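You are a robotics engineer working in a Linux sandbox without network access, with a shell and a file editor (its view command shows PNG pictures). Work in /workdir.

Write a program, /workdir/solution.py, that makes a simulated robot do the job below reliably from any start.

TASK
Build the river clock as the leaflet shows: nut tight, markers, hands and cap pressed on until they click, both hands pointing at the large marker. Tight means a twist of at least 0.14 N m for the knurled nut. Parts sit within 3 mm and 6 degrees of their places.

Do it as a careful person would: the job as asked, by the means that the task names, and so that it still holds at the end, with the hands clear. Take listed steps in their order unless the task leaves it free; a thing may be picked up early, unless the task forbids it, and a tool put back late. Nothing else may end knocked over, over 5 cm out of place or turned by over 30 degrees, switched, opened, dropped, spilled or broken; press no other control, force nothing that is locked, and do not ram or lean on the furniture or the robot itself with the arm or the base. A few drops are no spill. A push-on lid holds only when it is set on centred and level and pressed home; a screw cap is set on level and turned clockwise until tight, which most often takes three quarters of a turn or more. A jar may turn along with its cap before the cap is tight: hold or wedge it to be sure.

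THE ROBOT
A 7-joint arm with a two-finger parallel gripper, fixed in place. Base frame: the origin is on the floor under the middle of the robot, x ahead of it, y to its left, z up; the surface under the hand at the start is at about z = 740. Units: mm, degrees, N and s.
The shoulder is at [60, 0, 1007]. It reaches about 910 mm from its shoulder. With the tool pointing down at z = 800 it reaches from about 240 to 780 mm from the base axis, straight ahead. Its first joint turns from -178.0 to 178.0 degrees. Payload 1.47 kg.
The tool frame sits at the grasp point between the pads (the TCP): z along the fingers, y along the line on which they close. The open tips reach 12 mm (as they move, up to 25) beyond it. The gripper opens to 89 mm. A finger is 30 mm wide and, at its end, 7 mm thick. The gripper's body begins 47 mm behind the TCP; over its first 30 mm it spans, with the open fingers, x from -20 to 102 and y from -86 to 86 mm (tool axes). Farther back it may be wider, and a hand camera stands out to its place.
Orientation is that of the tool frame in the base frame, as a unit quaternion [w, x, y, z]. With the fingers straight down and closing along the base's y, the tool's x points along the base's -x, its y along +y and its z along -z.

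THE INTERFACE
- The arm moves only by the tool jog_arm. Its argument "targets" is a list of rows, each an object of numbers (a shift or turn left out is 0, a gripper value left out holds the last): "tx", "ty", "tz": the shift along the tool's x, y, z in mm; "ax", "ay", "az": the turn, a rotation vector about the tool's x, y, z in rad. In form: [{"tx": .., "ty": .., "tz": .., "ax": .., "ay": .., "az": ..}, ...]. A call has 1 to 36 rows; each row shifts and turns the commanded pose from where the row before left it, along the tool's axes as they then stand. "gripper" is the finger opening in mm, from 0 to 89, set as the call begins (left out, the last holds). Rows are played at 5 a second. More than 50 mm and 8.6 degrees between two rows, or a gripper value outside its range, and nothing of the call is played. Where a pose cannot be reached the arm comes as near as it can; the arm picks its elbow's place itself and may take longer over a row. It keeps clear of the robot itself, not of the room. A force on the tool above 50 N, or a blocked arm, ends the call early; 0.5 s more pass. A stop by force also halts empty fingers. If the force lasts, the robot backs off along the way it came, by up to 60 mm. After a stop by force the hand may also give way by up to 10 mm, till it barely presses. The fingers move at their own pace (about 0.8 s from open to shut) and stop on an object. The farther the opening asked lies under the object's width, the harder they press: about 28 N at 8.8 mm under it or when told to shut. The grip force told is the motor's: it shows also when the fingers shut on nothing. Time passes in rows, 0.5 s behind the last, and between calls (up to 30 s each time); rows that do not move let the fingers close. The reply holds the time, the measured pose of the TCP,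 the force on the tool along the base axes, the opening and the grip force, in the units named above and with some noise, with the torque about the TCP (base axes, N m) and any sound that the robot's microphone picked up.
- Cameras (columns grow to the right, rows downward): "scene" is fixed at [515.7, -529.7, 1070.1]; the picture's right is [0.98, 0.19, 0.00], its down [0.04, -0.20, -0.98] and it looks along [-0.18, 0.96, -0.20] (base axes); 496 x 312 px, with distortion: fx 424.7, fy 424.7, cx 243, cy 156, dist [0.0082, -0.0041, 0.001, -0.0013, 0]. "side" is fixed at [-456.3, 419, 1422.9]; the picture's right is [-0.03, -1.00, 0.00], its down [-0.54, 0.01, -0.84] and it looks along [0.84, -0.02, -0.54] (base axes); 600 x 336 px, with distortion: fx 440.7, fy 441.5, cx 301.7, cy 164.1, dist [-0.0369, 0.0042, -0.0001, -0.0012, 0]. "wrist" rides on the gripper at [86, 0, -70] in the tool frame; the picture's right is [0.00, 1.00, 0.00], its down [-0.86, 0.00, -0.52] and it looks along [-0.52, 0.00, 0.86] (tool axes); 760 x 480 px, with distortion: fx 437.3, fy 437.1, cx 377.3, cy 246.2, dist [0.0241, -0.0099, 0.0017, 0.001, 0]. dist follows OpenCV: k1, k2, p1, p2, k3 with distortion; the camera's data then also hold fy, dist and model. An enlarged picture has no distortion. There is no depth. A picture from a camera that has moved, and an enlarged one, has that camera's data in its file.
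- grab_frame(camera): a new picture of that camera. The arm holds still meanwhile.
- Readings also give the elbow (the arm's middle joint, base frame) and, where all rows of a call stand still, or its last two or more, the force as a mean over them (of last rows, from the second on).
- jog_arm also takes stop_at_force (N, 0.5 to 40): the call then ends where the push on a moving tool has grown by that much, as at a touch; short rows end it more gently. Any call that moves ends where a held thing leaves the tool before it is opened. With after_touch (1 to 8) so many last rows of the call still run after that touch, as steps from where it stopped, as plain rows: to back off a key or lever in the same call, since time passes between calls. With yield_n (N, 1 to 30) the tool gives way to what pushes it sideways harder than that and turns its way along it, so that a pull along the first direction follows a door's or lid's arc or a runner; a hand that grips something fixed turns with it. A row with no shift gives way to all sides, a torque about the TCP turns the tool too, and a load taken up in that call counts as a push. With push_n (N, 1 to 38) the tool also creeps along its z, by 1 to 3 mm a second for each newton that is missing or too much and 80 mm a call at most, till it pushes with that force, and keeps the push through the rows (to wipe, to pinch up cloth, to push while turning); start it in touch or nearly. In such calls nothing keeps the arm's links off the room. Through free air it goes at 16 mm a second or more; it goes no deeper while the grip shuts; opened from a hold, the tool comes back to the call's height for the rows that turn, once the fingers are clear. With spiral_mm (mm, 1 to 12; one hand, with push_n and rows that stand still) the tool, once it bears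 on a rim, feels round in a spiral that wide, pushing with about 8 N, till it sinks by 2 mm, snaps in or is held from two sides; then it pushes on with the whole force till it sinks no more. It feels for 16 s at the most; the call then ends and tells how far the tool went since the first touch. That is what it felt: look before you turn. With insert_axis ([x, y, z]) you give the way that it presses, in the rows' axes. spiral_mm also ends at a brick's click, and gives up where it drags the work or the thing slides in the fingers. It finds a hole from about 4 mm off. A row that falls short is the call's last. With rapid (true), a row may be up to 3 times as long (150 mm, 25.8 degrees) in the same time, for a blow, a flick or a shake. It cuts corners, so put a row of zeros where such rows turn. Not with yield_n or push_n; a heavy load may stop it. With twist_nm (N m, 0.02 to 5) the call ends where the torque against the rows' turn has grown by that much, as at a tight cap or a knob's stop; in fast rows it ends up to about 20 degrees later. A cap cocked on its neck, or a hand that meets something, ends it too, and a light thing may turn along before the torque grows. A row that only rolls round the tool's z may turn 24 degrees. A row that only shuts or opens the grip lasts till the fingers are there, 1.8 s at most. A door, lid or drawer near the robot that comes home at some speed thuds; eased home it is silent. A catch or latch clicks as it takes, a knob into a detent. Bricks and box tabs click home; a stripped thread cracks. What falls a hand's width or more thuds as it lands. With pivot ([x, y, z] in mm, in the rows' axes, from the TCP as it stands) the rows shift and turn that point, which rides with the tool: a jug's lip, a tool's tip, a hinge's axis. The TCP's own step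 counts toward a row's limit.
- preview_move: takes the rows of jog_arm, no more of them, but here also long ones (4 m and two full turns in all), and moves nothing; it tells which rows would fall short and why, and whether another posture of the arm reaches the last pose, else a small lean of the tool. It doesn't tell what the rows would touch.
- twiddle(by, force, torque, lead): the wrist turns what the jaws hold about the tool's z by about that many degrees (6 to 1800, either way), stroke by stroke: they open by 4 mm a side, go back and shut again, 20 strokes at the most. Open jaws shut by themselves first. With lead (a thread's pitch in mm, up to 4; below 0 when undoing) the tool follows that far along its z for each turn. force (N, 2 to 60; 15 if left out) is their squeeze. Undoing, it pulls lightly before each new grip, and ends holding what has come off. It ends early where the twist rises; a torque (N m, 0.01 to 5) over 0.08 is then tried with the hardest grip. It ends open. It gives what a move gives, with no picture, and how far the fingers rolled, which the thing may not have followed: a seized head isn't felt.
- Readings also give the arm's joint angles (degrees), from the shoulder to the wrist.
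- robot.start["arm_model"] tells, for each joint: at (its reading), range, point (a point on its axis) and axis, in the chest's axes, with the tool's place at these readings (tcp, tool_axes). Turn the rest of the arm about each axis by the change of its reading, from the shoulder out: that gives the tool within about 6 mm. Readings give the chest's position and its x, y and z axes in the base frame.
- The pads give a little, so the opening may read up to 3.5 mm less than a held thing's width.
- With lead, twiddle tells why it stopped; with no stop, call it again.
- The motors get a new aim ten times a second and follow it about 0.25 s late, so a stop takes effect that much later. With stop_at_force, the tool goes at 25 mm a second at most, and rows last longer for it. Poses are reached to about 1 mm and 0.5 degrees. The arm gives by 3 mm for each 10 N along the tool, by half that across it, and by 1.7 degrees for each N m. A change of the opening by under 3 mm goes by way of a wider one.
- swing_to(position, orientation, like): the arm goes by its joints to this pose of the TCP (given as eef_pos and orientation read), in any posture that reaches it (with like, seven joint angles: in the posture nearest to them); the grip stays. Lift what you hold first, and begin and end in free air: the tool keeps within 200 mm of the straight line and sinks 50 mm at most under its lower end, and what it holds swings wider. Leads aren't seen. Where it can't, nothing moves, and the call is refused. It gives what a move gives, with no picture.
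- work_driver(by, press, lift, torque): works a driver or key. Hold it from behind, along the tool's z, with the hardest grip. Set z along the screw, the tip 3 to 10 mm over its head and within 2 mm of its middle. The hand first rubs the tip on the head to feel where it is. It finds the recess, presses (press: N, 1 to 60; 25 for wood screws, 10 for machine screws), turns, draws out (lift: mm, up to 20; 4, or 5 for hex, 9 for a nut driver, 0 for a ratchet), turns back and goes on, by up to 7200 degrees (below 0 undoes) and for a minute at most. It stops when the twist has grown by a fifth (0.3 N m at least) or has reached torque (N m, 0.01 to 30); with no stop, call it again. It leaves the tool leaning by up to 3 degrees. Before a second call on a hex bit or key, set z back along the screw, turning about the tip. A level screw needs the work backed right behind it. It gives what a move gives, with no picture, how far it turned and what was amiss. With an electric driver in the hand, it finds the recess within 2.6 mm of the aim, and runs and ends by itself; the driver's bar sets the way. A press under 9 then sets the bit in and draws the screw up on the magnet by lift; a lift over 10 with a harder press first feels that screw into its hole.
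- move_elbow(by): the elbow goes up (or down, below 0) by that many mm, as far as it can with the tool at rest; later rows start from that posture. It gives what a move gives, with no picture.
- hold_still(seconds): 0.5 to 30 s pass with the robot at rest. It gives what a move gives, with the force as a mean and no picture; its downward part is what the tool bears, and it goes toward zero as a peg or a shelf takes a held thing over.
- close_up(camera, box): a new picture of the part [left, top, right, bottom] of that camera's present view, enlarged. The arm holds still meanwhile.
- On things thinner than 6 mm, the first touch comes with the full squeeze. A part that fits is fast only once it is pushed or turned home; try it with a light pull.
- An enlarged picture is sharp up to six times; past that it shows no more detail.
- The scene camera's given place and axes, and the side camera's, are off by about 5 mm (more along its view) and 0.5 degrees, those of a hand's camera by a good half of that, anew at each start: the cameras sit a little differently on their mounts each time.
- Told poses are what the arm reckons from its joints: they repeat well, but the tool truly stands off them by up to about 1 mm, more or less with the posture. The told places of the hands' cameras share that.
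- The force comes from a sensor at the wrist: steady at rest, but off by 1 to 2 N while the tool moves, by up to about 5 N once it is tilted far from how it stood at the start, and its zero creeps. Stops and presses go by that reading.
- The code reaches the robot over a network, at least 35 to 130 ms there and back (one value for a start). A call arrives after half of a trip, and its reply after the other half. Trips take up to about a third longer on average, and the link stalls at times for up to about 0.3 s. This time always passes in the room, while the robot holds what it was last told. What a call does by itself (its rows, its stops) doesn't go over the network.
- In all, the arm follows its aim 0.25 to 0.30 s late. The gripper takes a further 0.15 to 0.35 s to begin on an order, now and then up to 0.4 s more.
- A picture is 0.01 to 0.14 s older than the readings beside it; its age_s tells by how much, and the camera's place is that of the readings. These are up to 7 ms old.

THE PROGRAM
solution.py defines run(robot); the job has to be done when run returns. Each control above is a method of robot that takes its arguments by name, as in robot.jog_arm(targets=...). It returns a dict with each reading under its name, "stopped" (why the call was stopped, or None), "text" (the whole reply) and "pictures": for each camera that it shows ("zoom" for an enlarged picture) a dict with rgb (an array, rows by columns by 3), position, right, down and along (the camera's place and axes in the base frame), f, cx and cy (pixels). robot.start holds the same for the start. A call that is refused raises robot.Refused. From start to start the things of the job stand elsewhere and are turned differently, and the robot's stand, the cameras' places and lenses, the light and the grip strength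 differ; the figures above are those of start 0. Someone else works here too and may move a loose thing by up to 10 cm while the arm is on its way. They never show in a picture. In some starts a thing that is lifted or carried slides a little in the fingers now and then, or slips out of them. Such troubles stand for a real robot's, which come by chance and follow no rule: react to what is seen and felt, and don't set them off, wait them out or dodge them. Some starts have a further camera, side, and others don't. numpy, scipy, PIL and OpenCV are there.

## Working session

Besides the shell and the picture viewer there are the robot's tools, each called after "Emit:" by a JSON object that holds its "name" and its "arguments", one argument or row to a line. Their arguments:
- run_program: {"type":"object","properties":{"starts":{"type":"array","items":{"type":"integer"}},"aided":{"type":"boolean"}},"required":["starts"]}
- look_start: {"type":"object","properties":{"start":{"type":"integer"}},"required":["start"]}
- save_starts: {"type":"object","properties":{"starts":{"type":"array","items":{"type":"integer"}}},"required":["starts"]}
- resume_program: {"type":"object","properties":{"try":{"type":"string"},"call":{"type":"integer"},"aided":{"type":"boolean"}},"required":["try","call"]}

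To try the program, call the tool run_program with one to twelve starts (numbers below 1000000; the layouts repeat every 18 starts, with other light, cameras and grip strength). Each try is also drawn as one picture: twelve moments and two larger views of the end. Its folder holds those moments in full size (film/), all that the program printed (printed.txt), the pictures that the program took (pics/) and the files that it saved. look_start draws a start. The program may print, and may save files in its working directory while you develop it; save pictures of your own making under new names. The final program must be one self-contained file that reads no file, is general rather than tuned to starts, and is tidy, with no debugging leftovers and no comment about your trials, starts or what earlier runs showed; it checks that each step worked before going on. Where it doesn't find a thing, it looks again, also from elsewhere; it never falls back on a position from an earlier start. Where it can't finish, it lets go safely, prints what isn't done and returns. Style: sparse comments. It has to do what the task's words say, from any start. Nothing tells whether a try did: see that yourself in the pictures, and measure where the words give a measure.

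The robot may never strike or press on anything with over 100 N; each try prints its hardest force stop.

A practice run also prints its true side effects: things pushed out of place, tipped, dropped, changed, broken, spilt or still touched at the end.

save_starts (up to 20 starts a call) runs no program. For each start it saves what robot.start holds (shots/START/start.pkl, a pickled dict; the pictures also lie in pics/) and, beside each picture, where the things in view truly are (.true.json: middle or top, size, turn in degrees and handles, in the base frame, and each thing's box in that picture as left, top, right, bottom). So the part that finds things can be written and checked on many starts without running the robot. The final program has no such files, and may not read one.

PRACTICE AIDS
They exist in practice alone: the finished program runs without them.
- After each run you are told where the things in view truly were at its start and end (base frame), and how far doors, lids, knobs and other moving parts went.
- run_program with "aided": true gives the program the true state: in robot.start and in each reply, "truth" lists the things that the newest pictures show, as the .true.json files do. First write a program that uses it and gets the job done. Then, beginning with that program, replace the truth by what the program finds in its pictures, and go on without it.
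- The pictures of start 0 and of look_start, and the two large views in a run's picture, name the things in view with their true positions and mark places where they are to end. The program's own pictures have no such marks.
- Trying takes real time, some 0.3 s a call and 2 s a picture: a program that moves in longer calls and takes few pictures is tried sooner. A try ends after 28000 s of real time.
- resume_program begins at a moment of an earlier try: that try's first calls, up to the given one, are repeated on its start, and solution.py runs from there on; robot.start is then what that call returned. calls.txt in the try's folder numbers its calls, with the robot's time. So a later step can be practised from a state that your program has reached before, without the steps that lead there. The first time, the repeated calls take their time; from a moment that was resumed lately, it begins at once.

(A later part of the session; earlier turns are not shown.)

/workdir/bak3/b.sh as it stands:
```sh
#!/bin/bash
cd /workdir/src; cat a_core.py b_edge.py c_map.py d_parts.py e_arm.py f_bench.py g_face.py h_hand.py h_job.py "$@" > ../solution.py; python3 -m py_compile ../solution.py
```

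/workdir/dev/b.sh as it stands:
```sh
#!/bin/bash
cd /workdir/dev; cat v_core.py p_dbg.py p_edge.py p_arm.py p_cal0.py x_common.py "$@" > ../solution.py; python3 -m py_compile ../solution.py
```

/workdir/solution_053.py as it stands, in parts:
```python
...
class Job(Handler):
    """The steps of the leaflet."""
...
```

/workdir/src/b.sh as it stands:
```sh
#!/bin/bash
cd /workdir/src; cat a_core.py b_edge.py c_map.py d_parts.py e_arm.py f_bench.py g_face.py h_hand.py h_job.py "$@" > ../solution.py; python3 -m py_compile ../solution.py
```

```bash
cd /workdir/src; cat h_job.py
```

```text
class Job(Handler):
    """The steps of the leaflet."""
    attempts = 6

    def __init__(self, robot):
        super().__init__(robot)
        self.pinched = []
        self.doubts = []
        self.mishaps = (Trouble, robot.Refused, ValueError, cv2.error)

    def prepare(self):
        for _ in range(3):
            if not all(self.one(kind) for kind in ('face', 'leaflet', 'block')):
                self.survey()
        if not self.one('face'):
            raise Trouble('the face is not in sight')
        jig = self.one('jig')
        for turn in (0, -40, 40):
            views = self.close_ups(jig.spot(0, 0, 6), jig.yaw + 90 + turn, 0, 185, 62, 89)
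            jig.pos, jig.axes, share = fit_edges(views, jig_edges, jig.pos, jig.axes, [3, 3, .5, 0, 0, 2], (3.5, 2, 1.2, .6, .4))
            if share > .4:
                jig.fitted = True
                return
        raise Trouble('the nest cannot be made out')

    def clear_jig(self):
        self.clear(lambda t: t.kind != 'movement' and gaps([self.one('jig')], t.middle[None])[0].min() < 0)

    def seat_movement(self):
        jig = self.one('jig')
        self.clear_jig()
        self.fetch('movement')
        if self.lower(jig.pos, self.best_yaw(jig.pos, jig.yaw + np.array([90, 0, 180])), 10, 3) > 3:
            raise Trouble('the movement does not go into the nest')
        movement = self.let_go(jig.pos)
        views = self.close_ups(jig.spot(0, 0, 30), jig.yaw + 90, 0, 190, 52, 66)
        movement.pos, movement.axes, share = fit_edges(views, movement_edges, jig.pos, jig.axes, [2, 2, .5, 0, 0, 2])
        if share < .4 or apart(movement.pos, jig.pos) > 2.5:
            raise Trouble('the movement does not sit in the nest')
        movement.pos[2], movement.fitted = jig.pos[2], True

    def sight_face(self, turn=0):
        face = self.one('face')
        self.go_to_look(*self.viewpoint(face.spot(0, 0, 14), self.one('jig').yaw + 90 + turn, 0, 215), 80)
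        return self.fit_dots(face, self.sight_dots(self.arm.look(), face))

    def look_at_face(self):
        if not any(self.sight_face(turn) for turn in (0, -60, 60)):
            raise Trouble('the face is not where it was')

    def pinch_path(self, pinch):
        """Poses from over the rest to clear of the jig, each with the fingers' opening."""
        face, movement, axes = self.one('face'), self.one('movement'), self.one('jig').axes
        shift, turn = movement.pos - face.pos, wrap(bearing(axes[:, 0]) - face.yaw)
        carry = [pinch.carrying(at_height(face.pos + shift * s, TABLE + 100), rot_z(face.yaw + turn * s)) for s in (.33, .66)]
        parts = [*pinch.picking(face), carry, *pinch.placing(movement.pos, axes)]
        return [(*pose, width) for part, width in zip(parts, (36, 36, 36, 22, 14, 14, 14, 14, 23)) for pose in part]

    def rank_pinches(self):
        """Ways to take the face that the arm reaches, with the low points that the gripper sweeps, best first."""
        face, kin, ranked = self.one('face'), self.arm.kin, []
        fixed = [t for t in self.things if t.kind in ('jig', 'block', 'leaflet')] + [rest_of(face)]
        for pinch in (Pinch(angle, side) for angle in range(165, 355, 5) for side in (1, -1)):
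            path = self.pinch_path(pinch)
            points = np.vstack([pos + tool_points(width) @ axes.T for pos, axes, width in path])
            points = points[points[:, 2] < TABLE + 42]
            distance, depth = gaps(fixed, points)
            room = np.where(depth > -1, distance, 99).min()
            margin = kin.margin([pose[:2] for pose in path]) if room > 1.5 else -1
            if margin > 5:
                ranked.append((min(margin, 25) + 2 * min(room, 5) - 4 * sum(touches(t, points) for t in self.loose()), pinch, points))
        return [r[1:] for r in sorted(ranked, key=lambda r: -r[0])]

    def reach_for_face(self):
        """Bring the gripper, turned on its side, over the rim of the face."""
        arm, face = self.arm, self.one('face')
        for pinch, points in [r for r in self.rank_pinches() if all(abs(r[0].angle - a) > 7 for a in self.pinched)][:6]:
            self.keep_out = points[::7]
            self.clear(lambda t: touches(t, points))
            path = [pose[:2] for pose in self.pinch_path(pinch)]
            if self.change_posture(*path[0], 36) and arm.can_follow(path):
                self.pinched.append(pinch.angle)
                if not self.fit_dots(face, self.sight_dots(arm.look(), face)):
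                    break
                face.pos[2] = TABLE + 24
                return pinch
        raise Trouble('the face cannot be reached')

    def carry_face(self, pinch):
        """Pinch the face and leave it on the shaft, or else back on its rest."""
        arm = self.arm
        down, under, lift, close, up = pinch.picking(self.one('face'))
        if arm.jog(down, rest=1) and arm.jog(under, step=8, rest=1, stop_at_force=6.):
            arm.jog(lift, turn=5, rest=1)
            arm.grip(22)
            arm.jog(close, turn=5, rest=1)
            if abs(arm.grip(0, rest=3) - 13) < 3:
                if arm.jog(up, step=10, turn=3) and self.thread_face(pinch):
                    return
                if arm.width < 10:
                    arm.jog([(arm.pos - 30 * arm.axes[:, 2] + rise * UP, arm.axes) for rise in (5, 90)], step=15)
                    raise Trouble('the face slipped out of the fingers')
                arm.jog(up[::-1] + close, step=10, turn=3)
            arm.grip(22)
            arm.jog(lift[-1:], turn=5)
            arm.grip(36)
            arm.jog(lift[::-1], turn=5)
        arm.jog(under[:1] + down[::-1], step=15)
        raise Trouble('the face could not be brought onto the shaft')

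    def sight_held_face(self, pinch):
        """Measure how the face sits in the pinch; gives the shaft's foot as the same pictures show it."""
        arm, movement = self.arm, self.one('movement')
        views = [arm.look()] + [arm.enlarge(np.array([377, row]), np.array([127, 80])) for row in (80, 220, 400)]
        axes = arm.axes @ pinch.hold[1].T
        pos, axes = sight_rim(views, arm.pos - axes @ pinch.hold[0], axes)
        pinch.hold = (arm.pos - pos) @ axes, axes.T @ arm.axes
        shaft = fit_edges(views[2:3], turned([(5, 19, 43.5)] + SHAFT[1:], spacing=.3), movement.pos, np.eye(3), [0, 3, 3, 0, 0, 0],
                          (3, 2, 1.2, .6, .4), rot_z(bearing(movement.pos - views[0].pos)))
        return at_height(shaft.pos, movement.pos[2]), heading(bearing(movement.pos - views[0].pos))

    def thread_face(self, pinch):
        """Lower the held face over the shaft, feeling for it along the line of sight, and slip out from under it."""
        arm, jig, movement = self.arm, self.one('jig'), self.one('movement')
        (pos, tool), = pinch.placing(movement.pos, jig.axes)[0]
        if not arm.jog([(pos + 8 * UP, tool), (pos, tool)], step=20, turn=4, rest=2):
            return False
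        arm.true_up()
        shaft, ray = self.sight_held_face(pinch)
        for along in (0, -2.5, 2.5, -5, 5):
            over, thread, leave = pinch.placing(shaft + along * ray, jig.axes)
            arm.jog(over, step=8, turn=3, rest=1)
            arm.true_up()
            short = arm.feel(thread, 4., step=3, turn=2)
            if arm.width < 10:
                return False
            if short < 5:
                face = self.one('face')
                self.things = [t for t in self.things if t.kind != 'rest'] + [rest_of(face)]
                face.pos, face.axes = movement.pos + 18 * UP, jig.axes
                arm.grip(23)
                arm.jog(leave[:3], step=5, turn=3, stop_at_force=8.)
                arm.jog(leave[2:])
                return True
        arm.jog(over, step=8, turn=3)
        return False

    def face_is_seated(self):
        face, jig, place = self.one('face'), self.one('jig'), self.one('movement').pos + 18 * UP
        face.pos, face.axes = place, jig.axes
        return (self.sight_face() and apart(face.pos, place) < 3 and abs(face.pos[2] - place[2]) < 1.5
                and abs(wrap(face.yaw - jig.yaw)) < 3.5)

    def square_face(self):
        """Push the flat into line with the sides of the open fingers, just over the fence, going the way that it must turn."""
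        arm, jig = self.arm, self.one('jig')
        axes, height = upright(jig.yaw + 90), 29.5 + tip_reach(66)
        aside = 25 * np.sign(wrap(self.one('face').yaw - jig.yaw))
        self.go(jig.spot(aside, -104, height + 22), axes, width=66)
        if arm.move(jig.spot(aside, -104, height), step=8, stop_at_force=4.):
            arm.jog([(jig.spot(aside, -97.5, height), axes), (jig.spot(0, -87.5, height), axes)], step=2.5, stop_at_force=8.)
        arm.jog([(arm.aim[0] - 12 * jig.axes[:, 1] + rise * UP, axes) for rise in (0, 30)], step=10)

    def seat_face(self):
        if apart(self.one('face').pos, self.one('movement').pos) > 25:
            self.clear_jig()
            self.look_at_face()
            if abs(self.one('face').pos[2] - TABLE - 24) > 4:
                raise Trouble('the face is off its rest')
            self.carry_face(self.reach_for_face())
            self.turn_upright()
        for attempt in range(5):
            if attempt:
                self.square_face()
            if self.face_is_seated():
                self.one('face').fitted = True
                return
        raise Trouble('the face does not lie on the movement')

    def look_at_shaft(self, stack=(), half=26):
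        """Measure the shaft, with the parts that are on it as (radius, bottom, top); gives the pictures."""
        movement, top = self.one('movement'), max([33] + [s[2] for s in stack])
        sections = list(stack) + [(radius, max(low, top), high) for radius, low, high in SHAFT if high > top + 2]
        views = self.close_ups(movement.spot(0, 0, 50), self.one('jig').yaw + 90, 0, 165, half, 50)
        fit = fit_edges(views, turned(sections, spacing=.5), movement.pos, movement.axes, [1.5, 1.5, .4, 0, 0, 0], (1.6, 1, .6, .4))
        if fit.share > .5:
            movement.pos = at_height(fit.pos, movement.pos[2])
        return views

    def record(self, kind, foot):
        """Count the part as fitted, and forget what was taken for it."""
        self.things = [t for t in self.things if t.kind != kind] + [Thing(kind, foot)]
        self.things[-1].fitted = True

    def washer_is_on(self):
        views, foot = self.look_at_shaft(), self.one('movement').spot(0, 0, 32)
        fit = fit_edges(views, lambda _: ring(12.5, 2), foot, np.eye(3), [1, 1, 1, 0, 0, 0], (2, 1.2, .6, .4))
        fields = [edge_field(view, foot, blur=.25) for view in views]
        return agreement(views, fields, Thing('washer', fit.pos)) > .35 and np.linalg.norm(fit.pos - foot) < 2.5

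    def seat_washer(self):
        movement = self.one('movement')
        if not self.washer_is_on():
            self.fetch('washer')
            foot, yaws = movement.spot(0, 0, 32), self.one('jig').yaw + self.askew() + np.array([90, 60, 120, 30])
            if self.lower(foot, self.best_yaw(foot, yaws), 39, 9) > 9:
                raise Trouble('the washer does not go on the shaft')
            self.let_go(foot)
            if not self.washer_is_on():
                raise Trouble('the washer does not lie on the face')
        self.record('washer', movement.spot(0, 0, 32))

    def nut_height(self):
        """How high the nut is on the shaft, or None."""
        views, movement = self.look_at_shaft(STACK[:1]), self.one('movement')
        fit = max((fit_edges(views, SHAPES['nut'].edges, movement.spot(0, 0, height), np.eye(3), [.5, .5, 1, 0, 0, 0], (1.3, .7, .4))
                   for height in (34, 36.5, 39, 41.5)), key=lambda f: f.share)
        area = brass_area(views, [brass_mask(view, fit.pos) for view in views], Thing('nut', fit.pos))
        return fit.pos[2] - movement.pos[2] if area > 60 else None

    def grip_nut(self, yaw):
        """Take a new hold with the wrist wound back."""
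        arm, pos = self.arm, self.one('movement').spot(0, 0, 36.6 + tip_reach(22))
        arm.grip(32)
        arm.roll(wrap(yaw - yaw_and_lean(arm.aim[1])[0] - 120) + 120)
        arm.move(pos, upright(yaw), step=10, rest=1)
        arm.true_up()
        arm.move(pos, upright(yaw), rest=3)
        arm.zero()
        if abs(arm.grip(0) - 22) > 2.5:
            raise Trouble('the fingers missed the nut')

    def tighten(self, yaw):
        """Turn on slowly; the fingers ride over the knurl before they could strip the thread. Gives the twist reached."""
        arm, twists = self.arm, []
        self.grip_nut(yaw)
        arm.roll(-160, turn=6)
        for _ in range(14):
            arm.roll(-5, rest=1)
            twists.append(arm.twist)
        return sorted(twists)[-2]

    def seat_nut(self):
        arm, movement = self.arm, self.one('movement')
        yaw, twists = arm.kin.azimuth(movement.pos) + 115, [0]
        if self.nut_height() is None:
            self.fetch('nut')
            if self.lower(movement.spot(0, 0, 39.5), yaw, 32, 3) > 3:
                raise Trouble('the nut does not reach the thread')
            self.held = None
            arm.rise(-1.5)
            arm.roll(-230, lead=1., twist_nm=.08)
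        else:
            self.go(movement.spot(0, 0, 85 + tip_reach(32)), upright(yaw), width=32)
        self.record('nut', movement.spot(0, 0, 34))
        for _ in range(16):
            self.grip_nut(yaw)
            if not arm.roll(-230, lead=1., twist_nm=.08):
                twists.append(self.tighten(yaw))
            if max(twists) > .165 or sum(twist > .1 for twist in twists) == 3:
                break
        arm.grip(32)
        arm.rise(45, step=15)
        height = self.nut_height()
        if max(twists) < .115 or height is None or height > 38:
            raise Trouble('the nut does not get tight')
        if max(twists) < .135:
            self.doubts.append(f'the fingers could twist the nut with only {max(twists):.2f} N m')
        self.look_at_face()

    def press_home(self, foot, yaw, above):
        """Press the held part on until it clicks, giving way to what pushes it sideways."""
        arm, kind = self.arm, self.held.kind
        for _ in range(3):
            self.lower(foot, yaw, above, 2.5)
            for _ in range(12):
                if arm.snapped() or arm.push > 20:
                    break
                arm.move(arm.aim[0] + .12 * at_height(arm.force - arm.unloaded[0], 0) - 1.6 * UP, rest=1)
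            if arm.snapped():
                return self.let_go(foot)
            arm.move(at_height(arm.aim[0], arm.pos[2] + above), step=4, stop_at_force=6.)
        raise Trouble(f'the {kind} does not click')

    def is_seated(self, part):
        """Whether the part is seen in its place; the way that a hand points is measured as well."""
        is_hand, azimuth = part.kind in HANDS, self.one('jig').yaw + 90
        for turn in (0, -35):
            views = self.close_ups(part.middle, azimuth + turn, 0, 175, 55 if is_hand else 25, 50)
            fit = max((fit_edges(views, SHAPES[part.kind].edges, part.pos, axes, [2, 2, 2, 0, 0, 3 * is_hand])
                       for axes in (blade_turns(views, part, [0]) if is_hand else [part.axes])), key=lambda f: f.share)
            if fit.share > .45 and np.linalg.norm(fit.pos - part.pos) < 3:
                part.axes = fit.axes
                return True
        return False

    def click_on(self, foot, above, yaws):
        """Fit the held part at foot, with the gripper turned one of these ways."""
        part = self.press_home(foot, self.best_yaw(foot, yaws), above)
        if not self.arm.snapped():
            raise Trouble(f'the {part.kind} came loose again')
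        part.fitted = True
        if not self.is_seated(part):
            self.doubts.append(f'the {part.kind} clicked but is not seen in its place')

    def seat_marker(self, kind, angle):
        self.look_at_face()
        face = self.one('face')
        foot, yaws = face.pos + 62 * heading(face.yaw + angle) + 6.7 * UP, face.yaw + 90 + np.array([0, -30, 30, -60, 60, -90, 90])
        self.fetch(kind)
        self.click_on(foot, 11, yaws)

    def seat_hand(self, kind, level):
        """A hand that doesn't point at the large marker is taken off and set anew."""
        self.look_at_face()
        twelve, height = self.one('face').yaw + 90, SEATS[kind]
        for _ in range(3):
            hand = self.one(kind)
            if hand and hand.fitted:
                self.take(hand, self.choose_grasp(hand)[0])
            else:
                self.look_at_shaft(STACK[1:level])
                self.fetch(kind)
            self.click_on(self.one('movement').spot(0, 0, height), 71 - height, [twelve - self.twist()])
            error = abs(wrap(self.one(kind).yaw - twelve))
            if error < 3.5:
                return
        self.doubts.append(f'the {kind} points {error:.0f} degrees past the large marker')

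    def seat_cap(self):
        self.look_at_shaft(STACK[2:])
        self.fetch('cap')
        self.click_on(self.one('movement').spot(0, 0, SEATS['cap']), 8, self.one('jig').yaw + np.array([90, 60, 120]))

    def steps(self):
        markers = [(f'marker at {hour}', partial(self.seat_marker, 'large marker' if hour == 12 else 'small marker', 90 - 30 * hour))
                   for hour in (3, 6, 9, 12)]
        return [('survey', self.prepare), ('movement', self.seat_movement), ('face', self.seat_face), ('washer', self.seat_washer),
                ('nut', self.seat_nut), *markers, ('hour hand', partial(self.seat_hand, 'hour hand', 2)),
                ('minute hand', partial(self.seat_hand, 'minute hand', 3)), ('cap', self.seat_cap)]

    def persist(self, name, step):
        """Try a step until it works, getting free and looking over the bench again after each mishap."""
        for attempt in range(self.attempts):
            try:
                if attempt:
                    self.get_free()
                    self.blanks = []
                    self.survey()
                return step()
            except self.mishaps as trouble:
                print(f'{name}: {trouble}')
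        raise Trouble(f'{self.attempts} attempts at the {name} failed')

    def withdraw(self):
        for _ in range(3):
            try:
                self.get_free()
                self.arm.move(at_height(self.arm.aim[0], max(self.arm.aim[0][2], TABLE + 250)))
                return
            except self.mishaps as trouble:
                print(trouble)


def run(robot):
    job = Job(robot)
    left = job.steps()
    try:
        job.find_jig()
        while left:
            job.persist(*left[0])
            left.pop(0)
        print('; '.join(job.doubts) or 'The clock is built.')
    except Exception as trouble:
        print(f'Stopped: {trouble}. Not done: {", ".join(name for name, _ in left)}.')
    job.withdraw()
```

```bash
cd /workdir/src; cat e0.txt e1.txt | cut -d' ' -f1 | sort | uniq -c; grep -hv '^ok\|^non' e0.txt e1.txt; pgrep -af ev5; cat z_dbg.py | head -100; cat /workdir/rep.sh
```

```text
      1 MISS
      1 non
     17 ok
MISS 043/1 5 movement 8 | picked - | true ag0.34 sh0.42 | false ag0.25 sh0.35
import builtins, pickle, sys, time as _time
_log = open('log.txt', 'w')
_STD = ('time','eef_pos','orientation','wrist_force','torque','grip_width','grip_force','joint angles','elbow','chest position','chest axes','mean force',"joints allow a turn about the tool's z of")
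np.set_printoptions(precision=2, suppress=True, linewidth=200)
JOINTS = True
def log(*a):
    builtins.print(*a, file=_log); _log.flush()
def _f(v, n=1): return ','.join('%.*f' % (n, x) for x in v)
def short(l):
    return l.replace('the force on the tool changed by as much as was asked', 'TOUCH').replace("; the commanded pose now lies on the row's line, as far along as the tool got", '')
_read = Arm.read; CALLS = [-1]
def _traced(a, r):
    _read(a, r); CALLS[0] += 1
    fr = sys._getframe(1); names = []
    while fr and len(names) < 3 and fr.f_code.co_name not in ('run', '<module>'):
        if fr.f_code.co_name not in ('jog', 'move', 'rise', 'wrapped'): names.append(fr.f_code.co_name)
        fr = fr.f_back
    d = (a.pos - a.aim[0]).round(1) if hasattr(a, 'aim') else ''
    log(' #%d %.0f' % (CALLS[0], r['time']), '<'.join(names[:2]), _f(a.pos), 'y%.1f,%.1f' % tuple(wrap(np.array(yaw_and_lean(a.axes)))), 'd', _f(d), 'F', _f(a.force), 'T', _f(a.torque, 2), 'w', r['grip_width'], round(r['grip_force']),
        *(['j', _f(r['joint angles'], 0)] if JOINTS else []), *[short(l) for l in r['text'].split('\n') if l.split(':')[0] not in _STD])
Arm.read = _traced
TRUTH = {}
class _Spy:
    def __init__(self, robot): self.r = robot; self.start = robot.start; self.Refused = robot.Refused
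    def __getattr__(self, name):
        def call(**k):
            r = getattr(self.r, name)(**k)
            if name == 'preview_move': CALLS[0] += 1; log('preview', r['text'][:600].replace('\n', ' | '), list(r))
            if name in ('grab_frame', 'close_up'): CALLS[0] += 1; TRUTH['last'] = r.get('truth', [])
            return r
        return call
_init = Arm.__init__
Arm.__init__ = lambda self, robot: _init(self, _Spy(robot))
def pack(v):
    return dict(pic=dict(rgb=v.rgb.astype(np.uint8), position=v.told[0], right=v.told[1][:, 0], down=v.told[1][:, 1], along=v.told[1][:, 2], f=v.f[0], fy=v.f[1], cx=v.c[0], cy=v.c[1], dist=v.dist), tool=v.tool)
_kept = open('keep.pkl', 'wb')
def keep(name, bench, views, **more):
    pickle.dump(dict(name=name, views=[pack(v) for v in views], mount=bench.arm.mount, colour=bench.colour, truth=TRUTH.get('last'),
                     things=[(t.kind, t.pos, t.axes, t.fitted) for t in bench.things], **more), _kept); _kept.flush()
def spy(bench, P, half, cam='scene'):
    robot = bench.arm.robot
    v = View(robot.start['pictures'][cam] if cam in robot.start['pictures'] else robot.grab_frame(camera=cam)['pictures'][cam], None, np.zeros(6))
    u = v.project(np.array(P, float)); h = half * v.scale(np.array(P, float)); w = h * v.size[0] / v.size[1]
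    return View(robot.close_up(camera=cam, box=[int(max(0, u[0] - w)), int(max(0, u[1] - h)), int(min(v.size[0], u[0] + w)), int(min(v.size[1], u[1] + h))])['pictures']['zoom'], None, np.zeros(6))
def show_things(b):
    for t in b.things: log('   ', t.kind, _f(t.pos), 'yaw %.1f' % t.yaw, '' if t.standing else 'AXIS ' + _f(t.axes[:, 2], 2), 'fitted' * t.fitted)
def after(cls, name, then):
    f = getattr(cls, name)
    def wrapped(self, *a, **k):
        t = _time.process_time(); r = f(self, *a, **k); then(self, r, _time.process_time() - t, *a, **k); return r
    setattr(cls, name, wrapped)
NAMES = {'face': 'clock face', 'movement': 'clock movement', 'nut': 'knurled nut', 'cap': 'center cap', 'small marker': 'small hour marker', 'large marker': 'large hour marker'}
def true_near(kind, pos):
    T = [t for t in TRUTH.get('last') or [] if t['name'] == NAMES.get(kind, kind)]
    if not T: return ''
    t = min(T, key=lambda t: np.linalg.norm(np.array(t['centre']) - pos))
    p = np.array(t['centre'], float) - {'hour hand': 15, 'minute hand': 22, 'face': 5.5}.get(kind, 0) * heading(t['yaw'] + 90); p[2] = t['foot_top_z'][0]
    return 'TRUE-est %s yaw %s tilt %s' % (_f(p - pos), t['yaw'], t['tilt'])
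def _tilt(axes): return math.degrees(math.acos(min(1, abs(axes[2, 2]))))
after(Bench, 'map_parts', lambda b, r, t, s: (log('parts %.1fs' % t), show_things(b), keep('survey', b, s.views)))
after(Bench, 'fit_dots', lambda b, r, t, f, s, **a: (log('* face', r, _f(f.pos, 2), '%.2f' % f.yaw, [len(x[1]) for x in s], true_near('face', f.pos), *(['mount', _f(b.arm.mount, 3)] if a else []))))
after(Handler, 'locate', lambda b, r, t, th, v: (log('* locate', r, th.kind, _f(th.pos), '%.1f' % th.yaw, 'axis', _f(th.axes[:, 2]), true_near(th.kind, th.pos)), keep('locate ' + th.kind, b, v, guess=(th.pos, th.axes))))
def _hold(b, r, t):
    a, h = b.arm, b.held; pos = a.pos + a.axes @ h.pos
    log('* hold', h.kind, _f(h.pos), 'slide,turn', _f(r), true_near(h.kind, pos))
    keep('hold ' + h.kind, b, LAST[-1:], held=(h.pos, h.axes))
after(Handler, 'sight_hold', _hold)
LAST = []
def _enl(a, r, t, *k): LAST[:] = [r]
after(Arm, 'enlarge', _enl)
_fit_edges = fit_edges; FITS = []
def fit_edges(*a, **k):
    r = _fit_edges(*a, **k); FITS[:] = FITS[-5:] + [r]; return r
def _sight(b, r, t, pinch):
    a = b.arm; axes = a.axes @ pinch.hold[1].T; p = a.pos - axes @ pinch.hold[0]; p0, a0 = pinch.pose(np.zeros(3), np.eye(3))
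    log('* held face', pinch.angle, pinch.side, 'offset', _f((p - a.pos) @ a.axes + p0 @ a0), 'yaw %.1f' % bearing(axes[:, 0]), true_near('face', p), 'shaft', _f(r[0] - b.one('movement').pos), 'ray', _f(r[1]))
after(Job, 'sight_held_face', _sight)
after(Job, 'look_at_shaft', lambda b, r, t, *a: log('* shaft', _f(b.one('movement').pos, 2), '%.2f' % FITS[-1].share, true_near('movement', b.one('movement').pos)))
after(Job, 'is_seated', lambda b, r, t, p: log('* seated', r, p.kind, _f(FITS[-1].pos - p.pos), 'yaw-90 %.1f face %.1f' % (p.yaw - 90, b.one('face').yaw), '%.2f' % FITS[-1].share, true_near(p.kind, p.pos)))
after(Job, 'washer_is_on', lambda b, r, t: log('* washer on', r, '%.2f' % FITS[-1].share))
after(Job, 'nut_height', lambda b, r, t: log('* nut height', r))
after(Job, 'tighten', lambda b, r, t, y: log('* twist %.3f' % r))
after(Handler, 'take', lambda b, r, t, th, g: log('* took', th.kind, _f(g.pos), 'yaw %.0f lean %d w %.0f/%.0f' % g[1:5]))
after(Job, 'rank_pinches', lambda b, r, t: log('* pinches %.1fs' % t, [(p.angle, p.side) for p, _ in r[:8]]))
after(Handler, 'lower', lambda b, r, t, *a, **k: log('* lowered %.1f' % r, b.arm.sounds))
after(Job, 'prepare', lambda b, r, t: log('* jig', _f(b.one('jig').pos, 2), '%.2f' % b.one('jig').yaw))
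def print(*a): log("!!", *a)
_close_ups = Bench.close_ups
def _cu(b, *a):
    v = _close_ups(b, *a); name = sys._getframe(1).f_code.co_name
    if name != 'look_closely': keep(name, b, v)
    return v
Bench.close_ups = _cu
#!/bin/bash
cd /workdir; n=$(ls runs | tail -1 | cut -c1-3); date
for d in runs/${n}_*; do echo "${d#runs/}: $(grep "^!!\|^\* twist\|locate False\|seated False" $d/log.txt 2>/dev/null | sed 's/the arm stopped on its way: stopped in row [0-9]*: //; s/; the commanded.*//; s/^\* //; s/\(locate False [a-z ]*\).*/\1/' | cut -c1-110 | tr '\n' '|') $(cat $d/printed.txt | tr '\n' '|' | cut -c1-600)"; done
```

```bash
cd /workdir/src; cat > z_w2.py <<'EOF'
DROP = ['washer']; SALT = 'd'
_steps = Job.steps
Job.steps = lambda b: _steps(b)[:4]
EOF
./b.sh z_dbg.py z_drop.py z_w2.py; cp /workdir/solution_053.py /tmp/fallback.py
```

```text
(no output)
```

Emit:
{"name": "run_program", "arguments": {
  "starts": [183,191,196,185],
  "aided": true
}}

```text
start 183: the program ran to its end; ended at 280 s after 152 calls; force stops 0; side effects: none; picture: runs/061_start183/film.png
truly, at the start (base frame, mm): clock movement middle [739.0, 33.0, 774.0], turned -40.0 degrees; clock face middle [340.0, 561.0, 771.0], turned -6.0 degrees; washer middle [651.0, 70.0, 767.0], turned -135.0 degrees; large hour marker middle [483.0, 191.0, 748.0], turned 19.0 degrees; small hour marker middle [459.0, 162.0, 748.0], turned 14.0 degrees; small hour marker middle [552.0, 237.0, 748.0], turned -169.0 degrees; small hour marker middle [481.0, 130.0, 748.0], turned 25.0 degrees; knurled nut middle [609.0, 271.0, 744.0], turned 175.0 degrees; hour hand middle [651.0, 155.0, 744.0], turned 9.0 degrees; minute hand middle [714.0, 231.0, 744.0], turned 5.0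 degrees; center cap middle [674.0, 288.0, 745.0], turned 116.0 degrees; drilled block middle [594.0, 127.0, 753.0], turned -45.0 degrees
truly, at the end (base frame, mm): clock movement middle [484.0, 386.0, 786.0], turned -45.0 degrees; clock face middle [488.0, 391.0, 777.0], turned -42.0 degrees; washer middle [484.0, 387.0, 785.0], turned -133.0 degrees; large hour marker middle [483.0, 191.0, 748.0], turned 19.0 degrees; small hour marker middle [459.0, 162.0, 748.0], turned 14.0 degrees; small hour marker middle [552.0, 237.0, 748.0], turned -169.0 degrees; small hour marker middle [481.0, 130.0, 748.0], turned 25.0 degrees; knurled nut middle [609.0, 271.0, 744.0], turned 175.0 degrees; hour hand middle [651.0, 155.0, 744.0], turned 9.0 degrees; minute hand middle [714.0, 231.0, 744.0], turned 5.0 degrees; center cap middle [674.0, 288.0, 745.0], turned 116.0 degrees; leaflet middle [657.0, 570.0, 873.0], turned -45.0 degrees; drying rest middle [340.0, 555.0, 752.0], turned -18.0 degrees; drilled block middle [594.0, 127.0, 753.0], turned -45.0 degrees

start 191: the program ran to its end; ended at 325 s after 180 calls; force stops 0; side effects: none; picture: runs/061_start191/film.png
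truly, at the start (base frame, mm): clock movement middle [643.0, 101.0, 774.0], turned 128.0 degrees; clock face middle [278.0, 497.0, 771.0], turned -27.0 degrees; washer middle [600.0, 44.0, 767.0], turned -136.0 degrees; large hour marker middle [447.0, 82.0, 748.0], turned -163.0 degrees; small hour marker middle [455.0, 198.0, 748.0], turned 98.0 degrees; small hour marker middle [585.0, -10.0, 748.0], turned -163.0 degrees; small hour marker middle [517.0, 41.0, 748.0], turned 18.0 degrees; knurled nut middle [556.0, 241.0, 744.0], turned -118.0 degrees; hour hand middle [628.0, 253.0, 744.0], turned 24.0 degrees; minute hand middle [759.0, 242.0, 744.0], turned -52.0 degrees; center cap middle [542.0, 301.0, 745.0], turned 145.0 degrees; drilled block middle [543.0, 102.0, 753.0], turned -46.0 degrees; drying rest middle [276.0, 492.0, 752.0], turned -39.0 degrees; leaflet middle [548.0, 563.0, 873.0], turned -40.0 degrees
truly, at the end (base frame, mm): clock movement middle [414.0, 386.0, 786.0], turned 135.0 degrees; clock face middle [418.0, 389.0, 777.0], turned -44.0 degrees; washer middle [413.0, 386.0, 785.0], turned -133.0 degrees; large hour marker middle [447.0, 82.0, 748.0], turned -163.0 degrees; small hour marker middle [455.0, 198.0, 748.0], turned 98.0 degrees; small hour marker middle [585.0, -10.0, 748.0], turned -163.0 degrees; small hour marker middle [517.0, 41.0, 748.0], turned 18.0 degrees; knurled nut middle [556.0, 241.0, 744.0], turned -118.0 degrees; hour hand middle [628.0, 253.0, 744.0], turned 24.0 degrees; minute hand middle [759.0, 242.0, 744.0], turned -52.0 degrees; center cap middle [542.0, 301.0, 745.0], turned 145.0 degrees; leaflet middle [548.0, 563.0, 873.0], turned -40.0 degrees; drying rest middle [276.0, 492.0, 752.0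], turned -39.0 degrees; drilled block middle [543.0, 102.0, 753.0], turned -46.0 degrees

start 196: the program ran to its end; ended at 285 s after 152 calls; force stops 0; side effects: none; picture: runs/061_start196/film.png
truly, at the start (base frame, mm): clock movement middle [645.0, 103.0, 774.0], turned 37.0 degrees; clock face middle [313.0, 674.0, 771.0], turned -25.0 degrees; washer middle [616.0, 176.0, 767.0], turned -135.0 degrees; large hour marker middle [532.0, 260.0, 758.0], turned -135.0 degrees; small hour marker middle [426.0, 287.0, 748.0], turned -16.0 degrees; small hour marker middle [701.0, 231.0, 748.0], turned -62.0 degrees; small hour marker middle [466.0, 254.0, 748.0], turned 88.0 degrees; knurled nut middle [639.0, 398.0, 744.0], turned 148.0 degrees; hour hand middle [650.0, 326.0, 744.0], turned -84.0 degrees; minute hand middle [753.0, 403.0, 744.0], turned -16.0 degrees; center cap middle [532.0, 343.0, 745.0], turned -136.0 degrees; drilled block middle [559.0, 233.0, 753.0], turned -45.0 degrees
truly, at the end (base frame, mm): clock movement middle [449.0, 493.0, 786.0], turned 45.0 degrees; clock face middle [453.0, 497.0, 777.0], turned -45.0 degrees; washer middle [607.0, 189.0, 763.0], turned -133.0 degrees; large hour marker middle [533.0, 260.0, 758.0], turned -135.0 degrees; small hour marker middle [426.0, 287.0, 748.0], turned -16.0 degrees; small hour marker middle [701.0, 231.0, 748.0], turned -62.0 degrees; small hour marker middle [466.0, 254.0, 748.0], turned 88.0 degrees; knurled nut middle [639.0, 398.0, 744.0], turned 148.0 degrees; hour hand middle [650.0, 326.0, 744.0], turned -84.0 degrees; minute hand middle [753.0, 403.0, 744.0], turned -16.0 degrees; center cap middle [532.0, 343.0, 745.0], turned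 -136.0 degrees; drilled block middle [559.0, 234.0, 753.0], turned -45.0 degrees

start 185: the program ran to its end; ended at 338 s after 194 calls; force stops 0; side effects: none; picture: runs/061_start185/film.png
truly, at the start (base frame, mm): clock movement middle [533.0, 342.0, 774.0], turned -87.0 degrees; clock face middle [169.0, 555.0, 771.0], turned -71.0 degrees; washer middle [545.0, 105.0, 767.0], turned -135.0 degrees; large hour marker middle [412.0, 265.0, 748.0], turned -46.0 degrees; small hour marker middle [339.0, 160.0, 748.0], turned -45.0 degrees; small hour marker middle [491.0, 39.0, 748.0], turned -63.0 degrees; small hour marker middle [379.0, 143.0, 748.0], turned -68.0 degrees; knurled nut middle [359.0, 221.0, 744.0], turned 28.0 degrees; hour hand middle [575.0, 287.0, 744.0], turned -53.0 degrees; minute hand middle [684.0, 237.0, 744.0], turned -14.0 degrees; center cap middle [491.0, 272.0, 745.0], turned -123.0 degrees; drilled block middle [488.0, 163.0, 753.0], turned -45.0 degrees
truly, at the end (base frame, mm): clock movement middle [378.0, 422.0, 786.0], turned 45.0 degrees; clock face middle [383.0, 426.0, 777.0], turned -42.0 degrees; washer middle [378.0, 422.0, 785.0], turned -47.0 degrees; large hour marker middle [412.0, 265.0, 748.0], turned -46.0 degrees; small hour marker middle [339.0, 160.0, 748.0], turned -45.0 degrees; small hour marker middle [491.0, 39.0, 748.0], turned -63.0 degrees; small hour marker middle [379.0, 143.0, 748.0], turned -68.0 degrees; knurled nut middle [359.0, 221.0, 744.0], turned 28.0 degrees; hour hand middle [575.0, 287.0, 744.0], turned -53.0 degrees; minute hand middle [684.0, 237.0, 744.0], turned -14.0 degrees; center cap middle [491.0, 272.0, 745.0], turned -123.0 degrees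; leaflet middle [562.0, 540.0, 873.0], turned -45.0 degrees; drying rest middle [164.0, 553.0, 752.0], turned -83.0 degrees; drilled block middle [488.0, 163.0, 753.0], turned -45.0 degrees
```

```bash
cd /workdir; ./rep.sh; for s in 183 191 196 185; do echo == $s; grep -n '^\* \|^!!' runs/061_start$s/log.txt | sed -n '/STEP OK face/,$p' | cut -c1-200; done; cd src;  cat e0.txt e1.txt | cut -d' ' -f1 | sort | uniq -c; grep -hv '^ok\|^non' e0.txt e1.txt; pgrep -af ev5
```

```text
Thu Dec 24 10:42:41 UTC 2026
061_start183: !! washer: dropped|!! washer: the washer slipped out of the fingers|!! The clock is built.| 
061_start185: !! face: the face could not be brought onto the shaft|!! washer: dropped|!! The clock is built.| 
061_start191: !! washer: dropped|!! washer: the fingers missed the washer|!! washer: the washer slipped out of the fingers|!! The clock is built.| 
061_start196: !! washer: dropped|!! washer: the fingers met something beside the washer|!! washer: the fingers met something beside the washer|!! washer: the fingers met something beside the washer|!! Stopped: 4 attempts at the washer failed. Not done: washer.| 
== 183
77:* STEP OK face
80:* shaft 484.01,385.74,751.53 0.85 TRUE-est 1.0,0.3,0.5 yaw -45.0 tilt 0
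81:* washer on False 0.49
84:* locate True washer 650.6,70.5,766.1 0.0 axis 0.0,0.0,1.0 TRUE-est 0.4,-0.5,-0.1 yaw -135.0 tilt 0
88:* hold washer -0.3,-0.0,21.4 slide,turn 2.2,0.0 TRUE-est 0.5,-0.6,-0.1 yaw -135.0 tilt 0
90:* took washer 650.6,70.5,787.2 yaw 406 lean 0 w 25/38
93:* DROPPED washer 13 21
95:!! washer: dropped
120:* shaft 483.70,385.73,751.53 0.86 TRUE-est 1.3,0.3,0.5 yaw -45.0 tilt 0
121:* washer on False 0.50
124:* locate True washer 516.3,319.6,783.2 0.0 axis 0.0,0.0,1.0 TRUE-est 0.7,0.4,0.8 yaw -136.0 tilt 0
130:* hold washer -16.7,0.0,23.0 slide,turn 2.3,0.0 TRUE-est 0.1,1.4,-0.2 yaw -138.0 tilt 0
132:* took washer 517.5,306.3,807.9 yaw 95 lean 63 w 24/38
136:!! washer: the washer slipped out of the fingers
163:* shaft 483.35,385.80,751.53 0.84 TRUE-est 0.7,0.2,0.5 yaw -45.0 tilt 0
164:* washer on False 0.54
167:* locate True washer 512.4,320.7,783.0 0.0 axis 0.0,0.0,1.0 TRUE-est 0.6,0.3,1.0 yaw -144.0 tilt 0
173:* hold washer -16.9,-0.0,23.5 slide,turn 2.2,0.0 TRUE-est 0.1,1.3,1.0 yaw -144.0 tilt 0
175:* took washer 513.7,307.4,807.7 yaw 95 lean 63 w 24/38
177:* hold washer -16.9,-0.0,23.5 slide,turn 1.7,0.0 TRUE-est -0.2,0.5,0.8 yaw -134.0 tilt 0
180:* lowered -0.4 
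185:* shaft 483.51,386.09,751.53 0.90 TRUE-est 0.5,-0.1,0.5 yaw -45.0 tilt 0
186:* washer on True 0.89
187:* STEP OK washer
188:!! The clock is built.
== 191
83:* STEP OK face
86:* shaft 413.81,385.20,751.70 0.87 TRUE-est 0.2,0.8,0.3 yaw 135.0 tilt 0
87:* washer on False 0.57
90:* locate True washer 599.5,43.4,765.5 0.0 axis 0.0,0.0,1.0 TRUE-est 0.5,0.6,0.5 yaw -136.0 tilt 0
94:* hold washer 0.2,0.0,21.7 slide,turn 1.0,0.0 TRUE-est 0.5,0.6,0.5 yaw -136.0 tilt 0
96:* took washer 599.5,43.4,786.6 yaw 405 lean 0 w 25/38
99:* DROPPED washer 12 24
101:!! washer: dropped
126:* shaft 413.94,385.30,751.70 0.86 TRUE-est 0.1,0.7,0.3 yaw 135.0 tilt 0
127:* washer on False 0.56
130:* locate True washer 480.7,260.3,739.8 0.0 axis 0.0,0.0,1.0 TRUE-est 0.3,0.7,0.2 yaw -136.0 tilt 0
136:!! washer: the fingers missed the washer
161:* shaft 413.62,385.25,751.70 0.83 TRUE-est 0.4,0.7,0.3 yaw 135.0 tilt 0
162:* washer on False 0.61
165:* locate True washer 475.6,263.9,739.7 0.0 axis 0.0,0.0,1.0 TRUE-est 0.4,1.1,0.3 yaw -140.0 tilt 0
171:* hold washer -15.5,-0.0,24.0 slide,turn 2.5,0.0 TRUE-est 0.1,-0.3,0.3 yaw -140.0 tilt 0
173:* took washer 485.4,254.9,764.4 yaw 137 lean 63 w 24/38
177:!! washer: the washer slipped out of the fingers
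204:* shaft 413.83,385.11,751.70 0.86 TRUE-est 0.2,0.9,0.3 yaw 135.0 tilt 0
205:* washer on False 0.51
208:* locate True washer 473.1,264.9,740.0 0.0 axis 0.0,0.0,1.0 TRUE-est -0.1,0.1,-0.0 yaw -147.0 tilt 0
214:* hold washer -15.5,-0.0,23.7 slide,turn 2.7,0.0 TRUE-est -0.1,1.0,-0.0 yaw -147.0 tilt 0
216:* took washer 483.0,255.9,764.7 yaw 138 lean 63 w 24/38
218:* hold washer -15.5,-0.0,23.7 slide,turn 2.9,0.0 TRUE-est -0.7,0.4,0.1 yaw -133.0 tilt 0
221:* lowered 0.1 
226:* shaft 413.63,385.40,751.70 0.88 TRUE-est 0.4,0.6,0.3 yaw 135.0 tilt 0
227:* washer on True 0.90
228:* STEP OK washer
229:!! The clock is built.
== 196
83:* STEP OK face
86:* shaft 448.96,492.48,751.81 0.84 TRUE-est 0.0,0.5,0.2 yaw 45.0 tilt 0
87:* washer on False 0.28
90:* locate True washer 616.0,176.1,765.8 0.0 axis 0.0,0.0,1.0 TRUE-est -0.0,-0.1,0.2 yaw -135.0 tilt 0
94:* hold washer -0.7,0.0,22.1 slide,turn 1.4,0.0 TRUE-est 0.6,0.2,0.2 yaw -135.0 tilt 0
96:* took washer 616.0,176.1,786.8 yaw 405 lean 0 w 25/38
98:* DROPPED washer 0 21
100:!! washer: dropped
123:* tilted washer [606.0, 188.0, 763.0] 20 [758.0, 768.0]
126:* shaft 448.99,492.45,751.81 0.83 TRUE-est 0.0,0.6,0.2 yaw 45.0 tilt 0
127:* washer on False 0.31
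130:* locate True washer 606.5,188.1,761.9 110.0 axis -0.2,0.2,0.9 TRUE-est -0.5,-0.1,-3.9 yaw -133.0 tilt 20
134:!! washer: the fingers met something beside the washer
156:* tilted washer [606.0, 189.0, 763.0] 20 [758.0, 768.0]
159:* shaft 448.98,492.53,751.81 0.85 TRUE-est 0.0,0.5,0.2 yaw 45.0 tilt 0
160:* washer on False 0.26
163:* locate True washer 607.3,189.1,763.7 114.3 axis -0.3,0.2,0.9 TRUE-est -1.3,-0.1,-5.7 yaw -133.0 tilt 20
167:!! washer: the fingers met something beside the washer
189:* tilted washer [606.0, 189.0, 763.0] 20 [758.0, 768.0]
192:* shaft 449.06,492.56,751.81 0.83 TRUE-est -0.1,0.4,0.2 yaw 45.0 tilt 0
193:* washer on False 0.27
196:* locate True washer 606.7,188.4,761.7 156.5 axis -0.2,0.2,0.9 TRUE-est -0.7,0.6,-3.7 yaw -133.0 tilt 20
200:!! washer: the fingers met something beside the washer
201:* STEP FAILED washer 4 attempts at the washer failed
202:!! Stopped: 4 attempts at the washer failed. Not done: washer.
== 185
141:* STEP OK face
144:* shaft 378.65,421.06,751.57 0.83 TRUE-est 0.4,-0.1,0.4 yaw 45.0 tilt 0
145:* washer on False 0.31
148:* locate True washer 545.5,105.0,765.7 0.0 axis 0.0,0.0,1.0 TRUE-est -0.5,-0.0,0.3 yaw -135.0 tilt 0
152:* hold washer 0.2,0.0,21.3 slide,turn 1.2,0.0 TRUE-est -0.4,-0.1,0.2 yaw -135.0 tilt 1
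154:* took washer 545.5,105.0,786.8 yaw 405 lean 0 w 25/38
157:* DROPPED washer 18 21
159:!! washer: dropped
181:* tilted washer [379.0, 421.0, 795.0] 37 [785.0, 804.0]
184:* shaft 378.79,421.43,751.57 0.69 TRUE-est 0.2,-0.4,0.4 yaw 45.0 tilt 0
185:* washer on False 0.40
188:* locate True washer 378.1,421.2,793.9 14.1 axis 0.6,-0.1,0.8 TRUE-est 0.9,-0.2,-8.9 yaw -92.0 tilt 37
191:* locate True washer 378.6,421.3,793.9 -60.3 axis 0.6,-0.1,0.8 TRUE-est 0.4,-0.3,-8.9 yaw -92.0 tilt 37
195:* hold washer -0.4,-0.2,20.8 slide,turn 0.9,0.0 TRUE-est 0.4,-0.4,-8.9 yaw -92.0 tilt 37
197:* took washer 379.2,421.1,814.8 yaw 3 lean 0 w 25/38
204:* locate True washer 507.2,322.8,739.8 0.0 axis 0.0,0.0,1.0 TRUE-est -0.2,0.2,0.2 yaw -57.0 tilt 0
210:* hold washer -16.4,0.0,22.9 slide,turn 2.3,0.0 TRUE-est 0.3,0.2,0.2 yaw -57.0 tilt 0
212:* took washer 508.6,309.5,764.5 yaw 96 lean 63 w 24/38
214:* hold washer -16.4,0.0,22.9 slide,turn 1.9,0.0 TRUE-est -0.6,0.7,-0.1 yaw -47.0 tilt 0
217:* lowered 0.1 
222:* shaft 378.55,421.65,751.57 0.86 TRUE-est -0.5,0.3,0.4 yaw 45.0 tilt 0
223:* washer on True 0.84
224:* STEP OK washer
225:!! The clock is built.
      3 MISS
     10 non
    141 ok
MISS 043/1 5 movement 8 | picked - | true ag0.34 sh0.42 | false ag0.25 sh0.35
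MISS 052/185 177 hour 0 | picked - | true - | false ag0.29 sh0.39
MISS 052/190 84 hour 0 | picked - | true - | false ag0.31 sh0.60
```

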